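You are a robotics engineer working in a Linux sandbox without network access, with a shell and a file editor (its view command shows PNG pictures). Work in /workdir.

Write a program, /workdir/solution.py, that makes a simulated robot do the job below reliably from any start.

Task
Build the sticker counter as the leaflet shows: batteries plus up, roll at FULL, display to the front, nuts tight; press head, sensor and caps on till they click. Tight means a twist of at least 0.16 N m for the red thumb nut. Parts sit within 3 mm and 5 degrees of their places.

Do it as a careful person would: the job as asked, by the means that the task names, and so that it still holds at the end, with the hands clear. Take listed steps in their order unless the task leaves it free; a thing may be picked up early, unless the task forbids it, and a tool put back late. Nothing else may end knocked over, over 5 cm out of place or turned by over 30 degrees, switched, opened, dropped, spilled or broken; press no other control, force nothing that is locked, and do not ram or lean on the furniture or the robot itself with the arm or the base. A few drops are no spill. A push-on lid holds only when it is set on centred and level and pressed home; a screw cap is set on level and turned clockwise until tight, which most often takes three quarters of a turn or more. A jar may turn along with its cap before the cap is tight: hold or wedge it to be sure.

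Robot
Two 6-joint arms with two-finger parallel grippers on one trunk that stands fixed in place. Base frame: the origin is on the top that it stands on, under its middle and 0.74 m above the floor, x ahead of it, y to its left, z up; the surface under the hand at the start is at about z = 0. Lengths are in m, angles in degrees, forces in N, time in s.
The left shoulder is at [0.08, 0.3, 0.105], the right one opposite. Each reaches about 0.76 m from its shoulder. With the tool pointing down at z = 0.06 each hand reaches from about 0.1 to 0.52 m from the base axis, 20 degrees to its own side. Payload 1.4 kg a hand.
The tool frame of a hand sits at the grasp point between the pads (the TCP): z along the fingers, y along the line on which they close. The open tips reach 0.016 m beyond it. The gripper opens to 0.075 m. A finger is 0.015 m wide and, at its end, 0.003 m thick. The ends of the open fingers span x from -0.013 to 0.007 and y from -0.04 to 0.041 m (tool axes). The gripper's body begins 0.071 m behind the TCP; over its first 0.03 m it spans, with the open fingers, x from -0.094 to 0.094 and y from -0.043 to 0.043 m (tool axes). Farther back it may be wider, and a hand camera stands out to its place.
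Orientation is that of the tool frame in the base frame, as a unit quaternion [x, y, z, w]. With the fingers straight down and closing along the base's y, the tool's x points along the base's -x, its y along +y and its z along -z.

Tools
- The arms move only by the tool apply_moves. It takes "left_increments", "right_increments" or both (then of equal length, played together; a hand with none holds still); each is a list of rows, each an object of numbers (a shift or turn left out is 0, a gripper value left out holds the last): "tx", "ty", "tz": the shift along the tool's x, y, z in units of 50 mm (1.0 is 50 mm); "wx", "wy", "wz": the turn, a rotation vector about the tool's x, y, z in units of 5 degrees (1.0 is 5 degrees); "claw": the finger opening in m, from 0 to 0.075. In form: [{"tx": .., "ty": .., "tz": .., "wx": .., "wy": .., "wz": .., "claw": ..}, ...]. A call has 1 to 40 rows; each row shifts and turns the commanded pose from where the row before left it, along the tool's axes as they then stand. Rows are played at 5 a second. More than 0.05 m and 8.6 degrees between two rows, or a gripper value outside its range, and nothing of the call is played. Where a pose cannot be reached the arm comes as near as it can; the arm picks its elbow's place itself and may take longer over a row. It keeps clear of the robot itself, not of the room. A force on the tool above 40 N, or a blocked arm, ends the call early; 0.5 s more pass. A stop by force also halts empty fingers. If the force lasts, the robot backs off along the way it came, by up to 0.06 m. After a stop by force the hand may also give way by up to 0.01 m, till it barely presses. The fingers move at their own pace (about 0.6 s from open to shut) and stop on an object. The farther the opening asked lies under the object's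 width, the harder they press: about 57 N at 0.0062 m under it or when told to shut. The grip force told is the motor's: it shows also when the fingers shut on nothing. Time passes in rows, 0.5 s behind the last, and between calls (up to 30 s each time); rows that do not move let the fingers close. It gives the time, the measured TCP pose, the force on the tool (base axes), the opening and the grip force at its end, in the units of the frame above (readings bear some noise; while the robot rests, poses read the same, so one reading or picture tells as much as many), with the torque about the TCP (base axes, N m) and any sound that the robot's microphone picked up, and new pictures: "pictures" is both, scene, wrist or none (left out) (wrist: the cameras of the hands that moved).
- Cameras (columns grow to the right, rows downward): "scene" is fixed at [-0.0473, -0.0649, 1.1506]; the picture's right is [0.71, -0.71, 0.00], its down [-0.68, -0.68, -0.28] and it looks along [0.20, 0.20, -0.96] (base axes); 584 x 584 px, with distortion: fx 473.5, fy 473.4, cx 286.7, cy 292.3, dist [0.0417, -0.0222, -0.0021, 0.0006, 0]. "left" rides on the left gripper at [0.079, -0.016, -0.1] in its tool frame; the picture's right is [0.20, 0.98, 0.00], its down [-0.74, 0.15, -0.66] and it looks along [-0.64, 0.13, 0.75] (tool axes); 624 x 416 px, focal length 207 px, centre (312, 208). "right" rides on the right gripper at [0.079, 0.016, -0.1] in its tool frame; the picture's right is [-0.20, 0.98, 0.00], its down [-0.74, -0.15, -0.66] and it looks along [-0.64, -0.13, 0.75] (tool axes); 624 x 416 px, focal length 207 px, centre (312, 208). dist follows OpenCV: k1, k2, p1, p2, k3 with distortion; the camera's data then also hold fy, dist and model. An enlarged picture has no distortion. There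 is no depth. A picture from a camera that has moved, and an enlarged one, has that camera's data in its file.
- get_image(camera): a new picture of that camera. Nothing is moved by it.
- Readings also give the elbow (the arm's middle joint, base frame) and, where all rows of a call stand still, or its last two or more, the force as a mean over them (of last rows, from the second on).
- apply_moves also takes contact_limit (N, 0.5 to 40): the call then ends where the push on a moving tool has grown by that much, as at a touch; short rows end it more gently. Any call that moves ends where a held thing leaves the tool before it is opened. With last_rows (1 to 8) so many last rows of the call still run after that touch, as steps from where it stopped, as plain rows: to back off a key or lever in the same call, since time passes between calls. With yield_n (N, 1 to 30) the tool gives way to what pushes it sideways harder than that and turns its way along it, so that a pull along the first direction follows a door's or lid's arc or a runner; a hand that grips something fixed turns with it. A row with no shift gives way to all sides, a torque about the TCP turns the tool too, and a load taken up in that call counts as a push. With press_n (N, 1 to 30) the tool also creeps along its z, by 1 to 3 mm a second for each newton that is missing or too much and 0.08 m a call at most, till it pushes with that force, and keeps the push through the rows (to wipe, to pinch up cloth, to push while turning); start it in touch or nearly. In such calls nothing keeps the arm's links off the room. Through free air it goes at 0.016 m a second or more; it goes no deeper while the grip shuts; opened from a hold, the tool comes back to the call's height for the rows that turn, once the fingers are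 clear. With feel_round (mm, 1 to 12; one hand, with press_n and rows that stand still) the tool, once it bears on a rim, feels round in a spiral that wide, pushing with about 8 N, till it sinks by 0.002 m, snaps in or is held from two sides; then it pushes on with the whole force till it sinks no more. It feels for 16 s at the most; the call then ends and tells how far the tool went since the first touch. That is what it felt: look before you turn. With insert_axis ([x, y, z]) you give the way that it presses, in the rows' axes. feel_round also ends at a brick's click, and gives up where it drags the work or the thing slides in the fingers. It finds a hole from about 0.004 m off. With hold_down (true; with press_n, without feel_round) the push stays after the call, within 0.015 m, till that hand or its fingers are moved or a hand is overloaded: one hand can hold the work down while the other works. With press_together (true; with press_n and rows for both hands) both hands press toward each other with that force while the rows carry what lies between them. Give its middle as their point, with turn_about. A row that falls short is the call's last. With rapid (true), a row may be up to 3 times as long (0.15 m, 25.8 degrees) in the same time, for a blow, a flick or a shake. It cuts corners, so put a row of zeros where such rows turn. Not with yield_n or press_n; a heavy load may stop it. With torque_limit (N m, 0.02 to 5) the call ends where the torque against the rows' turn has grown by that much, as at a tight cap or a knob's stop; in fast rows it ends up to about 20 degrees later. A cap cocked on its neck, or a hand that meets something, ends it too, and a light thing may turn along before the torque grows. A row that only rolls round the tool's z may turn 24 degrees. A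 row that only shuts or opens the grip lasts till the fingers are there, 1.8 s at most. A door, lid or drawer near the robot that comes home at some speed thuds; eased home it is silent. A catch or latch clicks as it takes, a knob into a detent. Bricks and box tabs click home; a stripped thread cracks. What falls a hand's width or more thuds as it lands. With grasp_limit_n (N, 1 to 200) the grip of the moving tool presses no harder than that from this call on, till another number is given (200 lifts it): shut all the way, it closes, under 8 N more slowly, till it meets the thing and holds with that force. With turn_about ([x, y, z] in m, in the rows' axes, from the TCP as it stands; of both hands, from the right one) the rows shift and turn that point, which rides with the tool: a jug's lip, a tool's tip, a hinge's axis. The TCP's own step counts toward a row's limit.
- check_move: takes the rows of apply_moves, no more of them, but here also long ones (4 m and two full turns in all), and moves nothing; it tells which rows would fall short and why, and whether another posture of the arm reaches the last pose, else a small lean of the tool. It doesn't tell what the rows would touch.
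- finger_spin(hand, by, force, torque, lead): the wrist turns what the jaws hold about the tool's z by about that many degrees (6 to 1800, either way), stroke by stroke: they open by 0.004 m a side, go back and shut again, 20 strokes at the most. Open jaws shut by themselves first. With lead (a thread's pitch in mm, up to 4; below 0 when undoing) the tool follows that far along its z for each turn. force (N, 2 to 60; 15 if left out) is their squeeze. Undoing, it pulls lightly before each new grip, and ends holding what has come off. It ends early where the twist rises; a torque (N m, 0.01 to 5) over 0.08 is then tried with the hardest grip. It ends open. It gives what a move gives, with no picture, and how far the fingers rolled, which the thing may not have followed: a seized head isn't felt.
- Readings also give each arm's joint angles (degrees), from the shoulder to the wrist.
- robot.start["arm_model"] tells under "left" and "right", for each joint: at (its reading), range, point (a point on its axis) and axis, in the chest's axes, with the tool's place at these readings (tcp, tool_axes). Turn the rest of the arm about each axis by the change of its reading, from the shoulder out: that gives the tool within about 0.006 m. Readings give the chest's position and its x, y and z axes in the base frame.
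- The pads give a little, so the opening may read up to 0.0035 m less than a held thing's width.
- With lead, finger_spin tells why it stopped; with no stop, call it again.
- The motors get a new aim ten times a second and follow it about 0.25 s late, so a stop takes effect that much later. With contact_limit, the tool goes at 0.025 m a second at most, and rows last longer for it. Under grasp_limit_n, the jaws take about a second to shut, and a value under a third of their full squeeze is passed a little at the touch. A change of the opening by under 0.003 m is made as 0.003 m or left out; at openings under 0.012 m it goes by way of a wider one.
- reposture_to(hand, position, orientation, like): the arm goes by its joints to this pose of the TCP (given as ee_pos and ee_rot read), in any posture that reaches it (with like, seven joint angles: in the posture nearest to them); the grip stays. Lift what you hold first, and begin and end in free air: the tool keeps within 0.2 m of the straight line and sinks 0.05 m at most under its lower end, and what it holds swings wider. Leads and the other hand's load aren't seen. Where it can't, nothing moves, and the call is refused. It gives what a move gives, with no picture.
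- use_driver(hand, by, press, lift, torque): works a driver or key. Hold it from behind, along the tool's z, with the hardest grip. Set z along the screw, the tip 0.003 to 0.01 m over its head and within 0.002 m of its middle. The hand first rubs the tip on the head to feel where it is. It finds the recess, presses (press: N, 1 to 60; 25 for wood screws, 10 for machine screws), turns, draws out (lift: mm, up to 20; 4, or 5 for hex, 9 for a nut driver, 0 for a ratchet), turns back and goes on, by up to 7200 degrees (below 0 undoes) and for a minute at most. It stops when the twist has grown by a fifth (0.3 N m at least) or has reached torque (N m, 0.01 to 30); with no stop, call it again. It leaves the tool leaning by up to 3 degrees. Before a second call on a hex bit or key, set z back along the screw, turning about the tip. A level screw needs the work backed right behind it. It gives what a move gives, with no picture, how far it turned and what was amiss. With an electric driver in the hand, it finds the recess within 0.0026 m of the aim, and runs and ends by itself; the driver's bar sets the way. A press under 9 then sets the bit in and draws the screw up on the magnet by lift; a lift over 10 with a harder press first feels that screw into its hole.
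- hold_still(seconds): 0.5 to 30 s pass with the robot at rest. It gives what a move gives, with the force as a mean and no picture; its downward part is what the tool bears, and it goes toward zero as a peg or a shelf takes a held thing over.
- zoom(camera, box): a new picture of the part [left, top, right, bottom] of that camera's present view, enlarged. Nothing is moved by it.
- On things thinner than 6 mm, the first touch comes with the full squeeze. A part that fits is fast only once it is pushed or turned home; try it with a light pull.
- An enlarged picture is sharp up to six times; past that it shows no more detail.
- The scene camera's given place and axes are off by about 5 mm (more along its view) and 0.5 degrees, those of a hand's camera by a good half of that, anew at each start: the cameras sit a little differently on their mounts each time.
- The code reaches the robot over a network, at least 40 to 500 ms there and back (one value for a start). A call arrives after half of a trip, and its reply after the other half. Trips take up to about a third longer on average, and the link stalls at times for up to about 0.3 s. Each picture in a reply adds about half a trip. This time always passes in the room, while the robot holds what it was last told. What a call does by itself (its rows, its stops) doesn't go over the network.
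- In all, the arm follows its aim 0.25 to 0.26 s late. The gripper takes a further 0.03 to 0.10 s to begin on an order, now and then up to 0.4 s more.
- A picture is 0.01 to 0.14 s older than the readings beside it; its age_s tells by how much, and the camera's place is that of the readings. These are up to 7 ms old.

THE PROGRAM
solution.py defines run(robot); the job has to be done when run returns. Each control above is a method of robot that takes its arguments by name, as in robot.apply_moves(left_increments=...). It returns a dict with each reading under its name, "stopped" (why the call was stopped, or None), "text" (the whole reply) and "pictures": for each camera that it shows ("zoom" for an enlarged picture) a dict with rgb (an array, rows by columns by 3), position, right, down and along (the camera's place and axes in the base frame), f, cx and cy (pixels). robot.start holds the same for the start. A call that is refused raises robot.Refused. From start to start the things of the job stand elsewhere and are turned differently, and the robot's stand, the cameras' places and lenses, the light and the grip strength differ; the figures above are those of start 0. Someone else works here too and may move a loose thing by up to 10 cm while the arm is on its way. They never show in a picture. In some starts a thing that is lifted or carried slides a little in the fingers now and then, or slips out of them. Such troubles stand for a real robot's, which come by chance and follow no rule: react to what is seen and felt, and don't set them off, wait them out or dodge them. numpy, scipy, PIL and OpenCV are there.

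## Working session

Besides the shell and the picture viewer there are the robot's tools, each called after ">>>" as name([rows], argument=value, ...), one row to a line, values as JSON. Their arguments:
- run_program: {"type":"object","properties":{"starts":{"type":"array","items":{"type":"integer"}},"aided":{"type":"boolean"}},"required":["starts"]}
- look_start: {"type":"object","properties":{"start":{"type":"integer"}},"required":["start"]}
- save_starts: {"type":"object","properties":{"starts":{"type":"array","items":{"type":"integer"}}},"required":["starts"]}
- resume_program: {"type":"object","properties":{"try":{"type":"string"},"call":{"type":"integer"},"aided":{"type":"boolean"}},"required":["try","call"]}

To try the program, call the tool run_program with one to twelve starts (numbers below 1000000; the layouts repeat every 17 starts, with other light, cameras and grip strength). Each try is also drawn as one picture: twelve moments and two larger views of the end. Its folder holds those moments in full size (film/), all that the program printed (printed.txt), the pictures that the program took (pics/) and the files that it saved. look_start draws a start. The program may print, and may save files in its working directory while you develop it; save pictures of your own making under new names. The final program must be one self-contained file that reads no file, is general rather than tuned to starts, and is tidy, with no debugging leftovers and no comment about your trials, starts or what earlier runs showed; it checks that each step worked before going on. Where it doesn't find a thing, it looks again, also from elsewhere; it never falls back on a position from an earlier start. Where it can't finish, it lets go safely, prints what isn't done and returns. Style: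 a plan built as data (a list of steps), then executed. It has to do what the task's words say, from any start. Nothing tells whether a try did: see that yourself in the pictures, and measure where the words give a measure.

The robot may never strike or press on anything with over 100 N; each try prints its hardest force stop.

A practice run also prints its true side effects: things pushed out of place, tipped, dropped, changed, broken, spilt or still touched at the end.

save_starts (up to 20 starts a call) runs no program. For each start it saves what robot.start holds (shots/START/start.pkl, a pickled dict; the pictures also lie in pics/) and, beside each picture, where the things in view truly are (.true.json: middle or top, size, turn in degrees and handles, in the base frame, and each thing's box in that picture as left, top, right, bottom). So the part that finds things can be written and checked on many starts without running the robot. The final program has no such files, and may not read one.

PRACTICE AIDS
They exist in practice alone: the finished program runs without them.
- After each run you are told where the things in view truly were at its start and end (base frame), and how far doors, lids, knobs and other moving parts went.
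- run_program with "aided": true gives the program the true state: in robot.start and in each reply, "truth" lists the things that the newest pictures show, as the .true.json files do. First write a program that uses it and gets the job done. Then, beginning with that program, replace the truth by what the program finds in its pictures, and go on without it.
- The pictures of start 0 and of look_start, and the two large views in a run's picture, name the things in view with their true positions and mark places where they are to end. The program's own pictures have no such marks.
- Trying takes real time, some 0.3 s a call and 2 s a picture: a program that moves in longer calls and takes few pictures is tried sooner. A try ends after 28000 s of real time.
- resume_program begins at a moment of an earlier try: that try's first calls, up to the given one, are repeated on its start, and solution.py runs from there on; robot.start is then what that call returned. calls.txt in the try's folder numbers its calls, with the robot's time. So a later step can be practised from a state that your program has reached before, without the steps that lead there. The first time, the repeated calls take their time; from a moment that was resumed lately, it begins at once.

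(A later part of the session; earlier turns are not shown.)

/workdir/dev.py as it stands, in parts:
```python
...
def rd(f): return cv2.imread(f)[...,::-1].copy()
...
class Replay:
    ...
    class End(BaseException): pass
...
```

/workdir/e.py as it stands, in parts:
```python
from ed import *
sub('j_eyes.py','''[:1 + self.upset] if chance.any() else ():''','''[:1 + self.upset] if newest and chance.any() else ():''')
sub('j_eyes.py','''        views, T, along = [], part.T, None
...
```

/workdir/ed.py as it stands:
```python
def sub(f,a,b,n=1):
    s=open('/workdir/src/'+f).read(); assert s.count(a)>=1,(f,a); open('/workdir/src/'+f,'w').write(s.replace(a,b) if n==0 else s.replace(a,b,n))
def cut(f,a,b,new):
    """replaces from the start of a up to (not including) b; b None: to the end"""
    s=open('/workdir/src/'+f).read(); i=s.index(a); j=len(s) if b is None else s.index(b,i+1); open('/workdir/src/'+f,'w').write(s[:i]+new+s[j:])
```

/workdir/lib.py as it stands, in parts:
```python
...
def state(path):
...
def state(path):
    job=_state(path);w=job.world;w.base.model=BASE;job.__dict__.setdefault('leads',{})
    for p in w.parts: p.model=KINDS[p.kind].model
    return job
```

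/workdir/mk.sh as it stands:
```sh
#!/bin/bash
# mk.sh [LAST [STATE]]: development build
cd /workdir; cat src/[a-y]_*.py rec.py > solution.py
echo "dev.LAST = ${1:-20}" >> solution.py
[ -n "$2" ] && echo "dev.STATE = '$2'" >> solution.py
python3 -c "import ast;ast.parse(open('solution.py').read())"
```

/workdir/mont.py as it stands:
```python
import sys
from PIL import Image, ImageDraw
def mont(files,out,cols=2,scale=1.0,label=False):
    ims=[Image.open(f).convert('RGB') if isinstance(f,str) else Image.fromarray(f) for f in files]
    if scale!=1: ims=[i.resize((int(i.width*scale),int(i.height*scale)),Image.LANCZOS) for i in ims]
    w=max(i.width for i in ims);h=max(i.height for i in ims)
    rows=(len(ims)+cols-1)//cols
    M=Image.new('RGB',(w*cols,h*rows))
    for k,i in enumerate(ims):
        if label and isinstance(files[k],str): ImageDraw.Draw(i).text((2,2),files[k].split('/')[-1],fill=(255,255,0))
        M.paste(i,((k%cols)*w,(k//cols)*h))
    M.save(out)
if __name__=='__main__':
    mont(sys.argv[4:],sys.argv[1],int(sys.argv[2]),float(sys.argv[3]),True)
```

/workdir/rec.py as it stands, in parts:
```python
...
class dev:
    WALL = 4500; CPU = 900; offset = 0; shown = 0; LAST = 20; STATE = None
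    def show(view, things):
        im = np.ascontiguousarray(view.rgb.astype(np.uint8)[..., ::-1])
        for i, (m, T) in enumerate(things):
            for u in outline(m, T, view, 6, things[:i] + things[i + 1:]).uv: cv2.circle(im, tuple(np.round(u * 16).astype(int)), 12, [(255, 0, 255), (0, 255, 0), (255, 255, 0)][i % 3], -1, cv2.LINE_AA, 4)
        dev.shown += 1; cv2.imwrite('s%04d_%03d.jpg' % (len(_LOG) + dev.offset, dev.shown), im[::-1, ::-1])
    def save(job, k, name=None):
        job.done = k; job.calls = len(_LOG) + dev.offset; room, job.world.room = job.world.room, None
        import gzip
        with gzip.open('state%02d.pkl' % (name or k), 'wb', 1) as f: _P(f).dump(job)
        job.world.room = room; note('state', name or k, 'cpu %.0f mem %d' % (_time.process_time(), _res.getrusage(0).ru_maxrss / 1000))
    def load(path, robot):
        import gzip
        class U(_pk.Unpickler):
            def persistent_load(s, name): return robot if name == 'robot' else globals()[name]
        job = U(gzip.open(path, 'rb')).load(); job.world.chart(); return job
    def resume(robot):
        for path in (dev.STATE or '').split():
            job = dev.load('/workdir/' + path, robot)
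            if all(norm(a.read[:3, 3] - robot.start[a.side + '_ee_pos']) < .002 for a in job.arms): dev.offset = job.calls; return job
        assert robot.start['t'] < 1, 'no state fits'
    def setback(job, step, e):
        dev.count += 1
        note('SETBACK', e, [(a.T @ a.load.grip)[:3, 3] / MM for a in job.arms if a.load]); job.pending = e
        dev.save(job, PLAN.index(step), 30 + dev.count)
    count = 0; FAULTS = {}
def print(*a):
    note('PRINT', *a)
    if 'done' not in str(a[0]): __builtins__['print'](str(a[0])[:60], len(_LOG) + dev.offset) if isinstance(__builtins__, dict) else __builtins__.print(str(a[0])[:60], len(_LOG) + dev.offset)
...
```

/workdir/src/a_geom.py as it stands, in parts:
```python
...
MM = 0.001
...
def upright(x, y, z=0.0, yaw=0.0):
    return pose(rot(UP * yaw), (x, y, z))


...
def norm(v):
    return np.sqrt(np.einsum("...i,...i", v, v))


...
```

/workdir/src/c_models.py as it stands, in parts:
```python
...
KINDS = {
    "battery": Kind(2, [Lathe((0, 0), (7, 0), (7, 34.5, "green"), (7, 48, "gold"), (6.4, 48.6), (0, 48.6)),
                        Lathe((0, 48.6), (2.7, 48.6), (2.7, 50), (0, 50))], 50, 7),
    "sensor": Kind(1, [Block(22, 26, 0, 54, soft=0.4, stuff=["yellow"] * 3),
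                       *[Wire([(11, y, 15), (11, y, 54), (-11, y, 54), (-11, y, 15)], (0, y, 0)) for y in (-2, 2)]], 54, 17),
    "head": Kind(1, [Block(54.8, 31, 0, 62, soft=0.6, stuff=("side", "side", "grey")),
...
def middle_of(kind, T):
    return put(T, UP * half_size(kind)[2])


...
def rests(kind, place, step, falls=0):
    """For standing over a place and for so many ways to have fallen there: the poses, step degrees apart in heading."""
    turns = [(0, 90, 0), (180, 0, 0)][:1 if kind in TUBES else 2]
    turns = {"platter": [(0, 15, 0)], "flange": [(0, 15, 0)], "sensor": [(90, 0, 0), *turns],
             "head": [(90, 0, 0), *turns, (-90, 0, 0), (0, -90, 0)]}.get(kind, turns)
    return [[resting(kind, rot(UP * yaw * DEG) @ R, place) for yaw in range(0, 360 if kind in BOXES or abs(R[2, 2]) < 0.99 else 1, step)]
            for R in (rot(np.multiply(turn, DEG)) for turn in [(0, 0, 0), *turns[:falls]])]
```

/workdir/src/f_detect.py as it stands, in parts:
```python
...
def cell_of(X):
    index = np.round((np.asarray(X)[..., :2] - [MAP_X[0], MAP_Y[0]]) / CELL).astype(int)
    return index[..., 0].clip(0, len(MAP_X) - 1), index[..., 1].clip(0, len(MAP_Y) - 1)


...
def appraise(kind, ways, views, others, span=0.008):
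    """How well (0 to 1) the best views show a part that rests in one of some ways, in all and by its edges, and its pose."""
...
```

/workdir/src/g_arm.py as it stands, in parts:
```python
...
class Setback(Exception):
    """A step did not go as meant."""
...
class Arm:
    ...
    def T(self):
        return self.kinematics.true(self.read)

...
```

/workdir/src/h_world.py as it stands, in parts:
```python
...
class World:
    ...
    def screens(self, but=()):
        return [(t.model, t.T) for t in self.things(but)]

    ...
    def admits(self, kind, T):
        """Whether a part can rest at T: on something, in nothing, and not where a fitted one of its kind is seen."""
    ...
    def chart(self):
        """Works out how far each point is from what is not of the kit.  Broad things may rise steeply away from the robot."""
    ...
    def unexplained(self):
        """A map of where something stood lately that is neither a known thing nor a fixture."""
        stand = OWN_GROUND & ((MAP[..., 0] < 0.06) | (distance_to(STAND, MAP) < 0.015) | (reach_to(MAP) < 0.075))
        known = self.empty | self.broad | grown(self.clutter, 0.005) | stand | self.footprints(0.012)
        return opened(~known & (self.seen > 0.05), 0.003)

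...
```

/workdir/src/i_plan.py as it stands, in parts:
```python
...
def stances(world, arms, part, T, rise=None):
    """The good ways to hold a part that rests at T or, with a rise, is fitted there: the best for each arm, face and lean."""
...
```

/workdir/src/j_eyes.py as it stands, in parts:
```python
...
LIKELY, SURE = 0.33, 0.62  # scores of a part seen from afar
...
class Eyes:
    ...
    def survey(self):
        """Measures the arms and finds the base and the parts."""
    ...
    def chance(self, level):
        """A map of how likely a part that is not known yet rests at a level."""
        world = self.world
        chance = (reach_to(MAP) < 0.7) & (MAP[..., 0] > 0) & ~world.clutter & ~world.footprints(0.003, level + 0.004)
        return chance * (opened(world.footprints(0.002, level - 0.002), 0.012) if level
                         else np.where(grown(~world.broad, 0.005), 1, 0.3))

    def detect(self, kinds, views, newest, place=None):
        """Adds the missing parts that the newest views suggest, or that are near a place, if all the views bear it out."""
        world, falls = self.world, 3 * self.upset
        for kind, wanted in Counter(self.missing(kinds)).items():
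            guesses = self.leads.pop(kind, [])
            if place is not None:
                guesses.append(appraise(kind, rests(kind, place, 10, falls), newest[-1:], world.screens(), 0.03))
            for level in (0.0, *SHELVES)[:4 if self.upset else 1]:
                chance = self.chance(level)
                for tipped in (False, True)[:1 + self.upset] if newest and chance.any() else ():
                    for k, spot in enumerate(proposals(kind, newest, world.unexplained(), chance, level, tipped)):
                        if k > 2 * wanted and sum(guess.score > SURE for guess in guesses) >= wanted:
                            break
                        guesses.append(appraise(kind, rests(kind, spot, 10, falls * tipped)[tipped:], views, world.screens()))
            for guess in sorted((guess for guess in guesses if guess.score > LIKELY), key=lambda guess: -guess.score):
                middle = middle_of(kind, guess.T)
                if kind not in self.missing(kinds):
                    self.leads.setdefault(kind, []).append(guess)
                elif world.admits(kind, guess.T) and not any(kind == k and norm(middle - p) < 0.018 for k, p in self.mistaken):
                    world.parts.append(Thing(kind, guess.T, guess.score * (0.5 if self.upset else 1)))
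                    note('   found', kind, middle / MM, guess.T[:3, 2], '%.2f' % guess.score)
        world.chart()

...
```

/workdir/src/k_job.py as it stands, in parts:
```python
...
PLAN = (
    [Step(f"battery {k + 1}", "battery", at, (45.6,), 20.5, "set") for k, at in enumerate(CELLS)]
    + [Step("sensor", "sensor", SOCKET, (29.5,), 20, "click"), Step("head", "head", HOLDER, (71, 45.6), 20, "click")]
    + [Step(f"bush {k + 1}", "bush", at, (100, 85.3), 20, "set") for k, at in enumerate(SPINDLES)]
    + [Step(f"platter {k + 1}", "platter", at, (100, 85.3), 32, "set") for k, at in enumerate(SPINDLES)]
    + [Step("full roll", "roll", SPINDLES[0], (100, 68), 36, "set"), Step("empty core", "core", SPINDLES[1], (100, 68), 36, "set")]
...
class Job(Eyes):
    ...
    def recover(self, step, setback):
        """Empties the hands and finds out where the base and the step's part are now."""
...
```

```bash
cd /workdir; cat > t.py <<'E'
import sys,time
import lib
from lib import *
lib.note=lambda *a:0
s,kind=sys.argv[1:3];p=np.array(eval(sys.argv[3]))*MM
ap=lib.appraise
def a2(k,ways,*a,**kw):
    g=ap(k,ways,*a,**kw)
    if k==kind: print('  ',ways[0][0][:2,3]/MM,'%.2f'%g.score,g.T[:2,3]/MM)
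    return g
lib.appraise=a2
d='runs/022_start'+s
old=state(d+'/state00.pkl')
r=Replay(d,old.calls);job=Job(r)
job.inspect=lambda part:(_ for _ in ()).throw(Replay.End())
try: job.survey()
except Replay.End as e: pass
w=job.world;c=cell_of(p);print(w.bare[c],w.broad[c],job.chance(0.0)[c],w.unexplained()[c],w.admits(kind,upright(*p)))
E
OMP_NUM_THREADS=1 python3 t.py 40 roller 388.8,-238 > v/o1.txt 2>&1 & OMP_NUM_THREADS=1 python3 t.py 44 battery 394.2,-492.8 > v/o2.txt 2>&1; wait; cat v/o1.txt v/o2.txt
```

```text
   [ 240. -125.] 0.85 [ 241.17 -125.78]
   [170.  95.] 0.81 [172.12  93.91]
   [517.5 -55. ] 0.10 [523.28 -49.34]
   [507.5 757.5] 0.12 [510.9  753.15]
   [537.5 312.5] 0.05 [547.06 303.61]
   [517.5 -87.5] 0.11 [521.23 -91.81]
   [520. 280.] 0.06 [524.47 275.48]
   [175.   92.5] 0.82 [172.13  93.46]
False True 0.3 False True
   [ 445.  -157.5] 0.95 [ 447.84 -158.18]
   [430.  497.5] 0.00 [429.48 497.08]
   [435.  392.5] 0.00 [435.24 392.3 ]
   [432.5 452.5] 0.00 [433.01 452.29]
   [432.5 480. ] 0.00 [431.7  478.67]
   [425.  547.5] 0.00 [425.38 547.22]
   [430. 410.] 0.00 [430.09 409.92]
   [ 155. -235.] 0.00 [ 153.83 -234.9 ]
   [ 267.5 -365. ] 0.00 [ 267.28 -365.92]
   [ 427.5 -392.5] 0.00 [ 425.61 -391.22]
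   [ 450.  -157.5] 0.95 [ 447.81 -158.18]
False True 0.3 False True
```

```bash
cd /workdir; python3 - <<'E'
from ed import *
sub('j_eyes.py','''                        if k > 2 * wanted and sum(guess.score > SURE for guess in guesses) >= wanted:
                            break
                        guesses.append(appraise(kind, rests(kind, spot, 10, falls * tipped)[tipped:], views, world.screens()))
''','''                        sure = [middle_of(kind, guess.T) for guess in guesses if guess.score > SURE]
                        if k > 2 * wanted and len(sure) >= wanted:
                            break
                        if all(norm((spot - middle)[:2]) > (KINDS[kind].radius + 10) * MM for middle in sure):
                            guesses.append(appraise(kind, rests(kind, spot, 10, falls * tipped)[tipped:], views, world.screens()))
''')
E
cat > t.py <<'E'
import sys,time
import lib
from lib import *
lib.note=lambda *a:0
for d in sys.argv[1:]:
    job=state('runs/'+d+'/state00.pkl');w=job.world;w.chart();out=[];t=time.process_time()
    for p in w.parts:
        st=stances(w,job.arms,p,p.T)
        c=st.cost.min() if len(st) else np.inf
        if c>2.5: out.append('%s %s %.1f n%d'%(p.kind,(p.T[:2,3]/MM).round(),c,len(st)))
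    print(d,'%.0fs'%(time.process_time()-t),out,flush=True)
E
(OMP_NUM_THREADS=1 python3 t.py 022_start{36,38,39,40,41,42} 024_start{0,1,3} > v/o1.txt 2>&1 & OMP_NUM_THREADS=1 python3 t.py 022_start{43,44,45,46,47,48} 021_start{13,12} > v/o2.txt 2>&1; wait); cat v/o1.txt v/o2.txt
```

```text
022_start36 5s []
022_start38 5s ['cap [ 115. -211.] 3.2 n5']
022_start39 5s ['nut [458. 136.] 3.5 n6']
022_start40 6s ['head [502.  21.] 3.2 n13', 'roller [ 389. -238.] 4.6 n15']
022_start41 7s []
022_start42 6s ['cap [ 524. -633.] 3.8 n3']
024_start0 8s []
024_start1 10s ['sensor [501. -43.] 2.5 n8', 'battery [ 611. -140.] 5.7 n6']
024_start3 10s []
022_start43 6s []
022_start44 6s ['head [ 557. -482.] 3.3 n8']
022_start45 6s ['cap [ 132. -338.] 2.5 n2']
022_start46 5s []
022_start47 6s []
022_start48 7s []
021_start13 8s []
021_start12 10s []
```

```bash
cd /workdir; for s in 3 9 11 4; do echo == $s; grep -n "SETBACK\|state [3-9][0-9]" runs/024_start$s/notes.txt | paste - - | awk '{$1=$1};1' | sed 's/[0-9]*://g; s/cpu//; s/mem.*//' | cut -c1-130 | head -16; done
```

```text
== 3
[55] SETBACK DROPPED [array([251.1, 102.2, 123.5])] [55] state 31  67 
[78] SETBACK the roller is not where it was [] [78] state 32  210 
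[156] SETBACK the roller is not where it was [] [156] state 33  522 
[250] SETBACK the roller slipped out of the fingers [array([120.4, -35.6, 114.3])] [250] state 34  870 
[296] SETBACK DROPPED [array([ 244.2, -109.2, 94.7])] [296] state 35  910 
[346] SETBACK DROPPED [array([280.1, 61.6, 131.2])] [346] state 36  950 
[372] SETBACK no hand can bring the roller to its place [] [372] state 37  1028 
[386] SETBACK no hand can bring the roller to its place [] [386] state 38  1062 
[444] SETBACK no hand can bring the roller to its place [] [444] state 39  1225 
[458] SETBACK no hand can bring the roller to its place [] [458] state 40  1266 
[471] SETBACK no hand can bring the roller to its place [] [471] state 41  1299 
[484] SETBACK no hand can bring the roller to its place [] [484] state 42  1345 
[497] SETBACK no hand can bring the roller to its place [] [497] state 43  1378 
[526] SETBACK the roller has swung in the fingers [array([290.1, 51.7, 85.4])] [526] state 44  1486 
[533] SETBACK the roller is not where it was [] [533] state 45  1511 
[544] SETBACK DROPPED [array([318.4, 35.4, 164.8])] [544] state 46  1515 
== 9
[57] SETBACK DROPPED [array([ 385.9, -166.4, 54. ])] [57] state 31  74 
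[100] SETBACK the battery is not where it was [] [100] state 32  118 
[157] SETBACK DROPPED [array([ 392.9, -191.7, 54.5])] [157] state 33  185 
[177] SETBACK no hand can bring the battery to its place [] [177] state 34  241 
[190] SETBACK no hand can bring the battery to its place [] [190] state 35  276 
[203] SETBACK no hand can bring the battery to its place [] [203] state 36  317 
[216] SETBACK no hand can bring the battery to its place [] [216] state 37  349 
[229] SETBACK no hand can bring the battery to its place [] [229] state 38  389 
[242] SETBACK no hand can bring the battery to its place [] [242] state 39  423 
[255] SETBACK no hand can bring the battery to its place [] [255] state 40  463 
[268] SETBACK no hand can bring the battery to its place [] [268] state 41  508 
[280] SETBACK DROPPED [array([ 290.2, -181. , 36.1])] [280] state 42  510 
[352] SETBACK DROPPED [array([ 367.2, -274.8, 127.7])] [352] state 43  716 
[369] SETBACK no hand can bring the head to its place [] [369] state 44  937 
[385] SETBACK no hand can bring the head to its place [] [385] state 45  1132 
[408] SETBACK no hand can bring the head to its place [] [408] state 46  1944 
== 11
[60] SETBACK DROPPED [array([296.8, -10.1, 130.4])] [60] state 31  65 
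[149] SETBACK no hand can bring the bush to its place [] [149] state 32  615 
[230] SETBACK the right arm was stopped on its way [] [230] state 33  1006 
[356] SETBACK DROPPED [array([219. , 41. , 33.8])] [356] state 34  1485 
[408] SETBACK DROPPED [array([370.8, -35.1, 163.1])] [408] state 35  1503 
[423] SETBACK no hand can bring the roll to its place [] [423] state 36  1549 
[439] SETBACK no hand can bring the roll to its place [] [439] state 37  1592 
[455] SETBACK no hand can bring the roll to its place [] [455] state 38  1628 
[471] SETBACK no hand can bring the roll to its place [] [471] state 39  1675 
[487] SETBACK no hand can bring the roll to its place [] [487] state 40  1709 
[503] SETBACK no hand can bring the roll to its place [] [503] state 41  1749 
[519] SETBACK no hand can bring the roll to its place [] [519] state 42  1793 
[535] SETBACK no hand can bring the roll to its place [] [535] state 43  1844 
[551] SETBACK no hand can bring the roll to its place [] [551] state 44  1885 
[563] SETBACK DROPPED [array([ 428.2, -308.5, 126.6])] [563] state 45  1888 
[671] SETBACK no bush was found [] [671] state 46  2098 
== 4
[54] SETBACK DROPPED [array([281.5, 57.2, 115.9])] [54] state 31  123 
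[133] SETBACK DROPPED [array([ 486.7, -144.9, 118.9])] [133] state 32  303 
[150] SETBACK no hand can bring the cap to its place [] [150] state 33  336 
[168] SETBACK the fingers met something on their way to the cap [] [168] state 34  379 
[231] SETBACK DROPPED [array([275.5, -50.4, 170.3])] [231] state 35  443 
[296] SETBACK DROPPED [array([276.8, -45.2, 117.2])] [296] state 36  508 
[326] SETBACK the fingers missed the cap [] [326] state 37  581 
[351] SETBACK the cap is not where it was [] [351] state 38  624 
[370] SETBACK the cap is not where it was [] [370] state 39  637 
[431] SETBACK no hand can bring the cap to its place [] [431] state 40  710 
[456] SETBACK the base is not where it was [array([259.5, -20.4, 85.3])] [456] state 41  749 
[478] SETBACK the cap slipped out of the fingers [array([157.9, 91.5, 35.5])] [478] state 42  766 
[543] SETBACK DROPPED [array([461.9, 159.4, 89.2])] [543] state 43  829 
```

```bash
cd /workdir; cat > t.py <<'E'
import sys,time
import lib
from lib import *
def nt(*a):
    if not any(k in str(a[0]) for k in ('route','display','heard')): print(*[('%.3g' % x) if isinstance(x, float) else x for x in a],'| %.0fs'%(time.process_time()-t0))
lib.note=nt
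class Loose(Replay):
    """moves go to the end of the recorded run of moves"""
    def __getattr__(s,name):
        def call(**kw):
            if s.i>=s.stop: raise s.End()
            if name=='apply_moves':
                while s.i<s.stop and s.log[s.i][0]=='apply_moves': s.i+=1
                j=s.i-1
                while s.log[j][0]!='apply_moves': j-=1
                return dict(s.log[j][2])
            while s.i<s.stop and s.log[s.i][0]!=name: s.i+=1
            if s.i>=s.stop: raise s.End()
            n,k,r=s.log[s.i];s.i+=1
            if k['camera']!=kw['camera']: raise s.End('camera')
            r=dict(r);r['pictures']={c:dict(p,rgb=rd(p['file'])) for c,p in r.get('pictures',{}).items()}
            return r
        return call
for a in sys.argv[1:]:
    s,k=a.split(':');d='runs/024_start'+s
    job=state(d+'/state%s.pkl'%k);job.world.chart()
    r=Loose(d,job.calls+60);r.i=job.calls
    for arm in job.arms: arm.robot=r;arm.load=None
    t0=time.process_time();print('==',a,job.subject.kind)
    try: job.recover(PLAN[job.done],Setback('x'));print('end')
    except Replay.End as e: print('END',e,time.process_time()-t0)
E
(OMP_NUM_THREADS=1 timeout 400 python3 t.py 9:43 3:31 > v/o1.txt 2>&1 & OMP_NUM_THREADS=1 timeout 400 python3 t.py 11:35 4:32 > v/o2.txt 2>&1; wait); cat v/o1.txt v/o2.txt | cut -c1-150
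```

```text
== 9:43 head
   look at [ 273.   -401.16   20.  ] right | 0s
   look at [ 273.   -401.16   20.  ] right | 1s
   look at [ 273.   -401.16   20.  ] right | 1s
   found head [ 476.38 -272.54   31.  ] [0. 0. 1.] 0.66 | 32s
   look at [ 476.38 -272.54   31.  ] right | 32s
   inspect head [ 476.38 -272.54   31.  ] 0.33 -> 0.85 sup 0.78 [ 0.72  2.12 -0.  ] [-0. -0. -1.] | 36s
   look at [ 477.1  -270.42   31.  ] right | 37s
   inspect head [ 476.38 -272.54   31.  ] 0.33 -> 0.83 sup 0.70 [-0.52  2.43 -0.  ] [ 0. -0. -1.] | 47s
   hollow 76 182 sight -1.0 | 48s
   hollow 38 133 sight -0.8 | 48s
end
== 3:31 roller
   look at [127.8   -1.07  20.  ] left | 0s
   look at [127.8   -1.07  20.  ] right | 1s
END camera 1.140506601999995
== 11:35 roll
   look at [300.6  156.89  20.  ] left | 0s
END camera 0.7123298440000001
== 4:32 cap
   look at [ 495.57 -171.41   20.  ] right | 0s
   look at [ 495.57 -171.41   20.  ] right | 1s
   look at [ 495.57 -171.41   20.  ] right | 1s
   found cap [ 515.43 -149.07    6.  ] [-0.  0.  1.] 0.81 | 6s
   look at [ 515.43 -149.07    6.  ] right | 6s
   inspect cap [ 515.43 -149.07    6.  ] 0.40 -> 0.77 sup 0.56 [2.13 2.53 1.5 ] [ 0.73 -0.69  0.  ] | 7s
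   look at [ 517.57 -146.54    7.5 ] right | 7s
   inspect cap [ 515.43 -149.07    6.  ] 0.40 -> 0.73 sup 0.56 [2.76 2.08 1.5 ] [ 0.73 -0.68 -0.  ] | 9s
   hollow 31 30 sight 0.2 | 9s
   hollow 91 92 sight -0.6 | 10s
end
```

```bash
cd /workdir; sed -i 's/WALL = 4500; CPU = 900/WALL = 5400; CPU = 1100/' rec.py; ./mk.sh; cp -r src old/src_025; tail -3 solution.py; grep -c DROPPED solution.py
```

```text
        _pk.dump((_strip(robot.start), _LOG), open('rec.pkl', 'wb'))
        open('notes.txt', 'w').write('\n'.join(_NOTES) + '\n')
dev.LAST = 20
0
```

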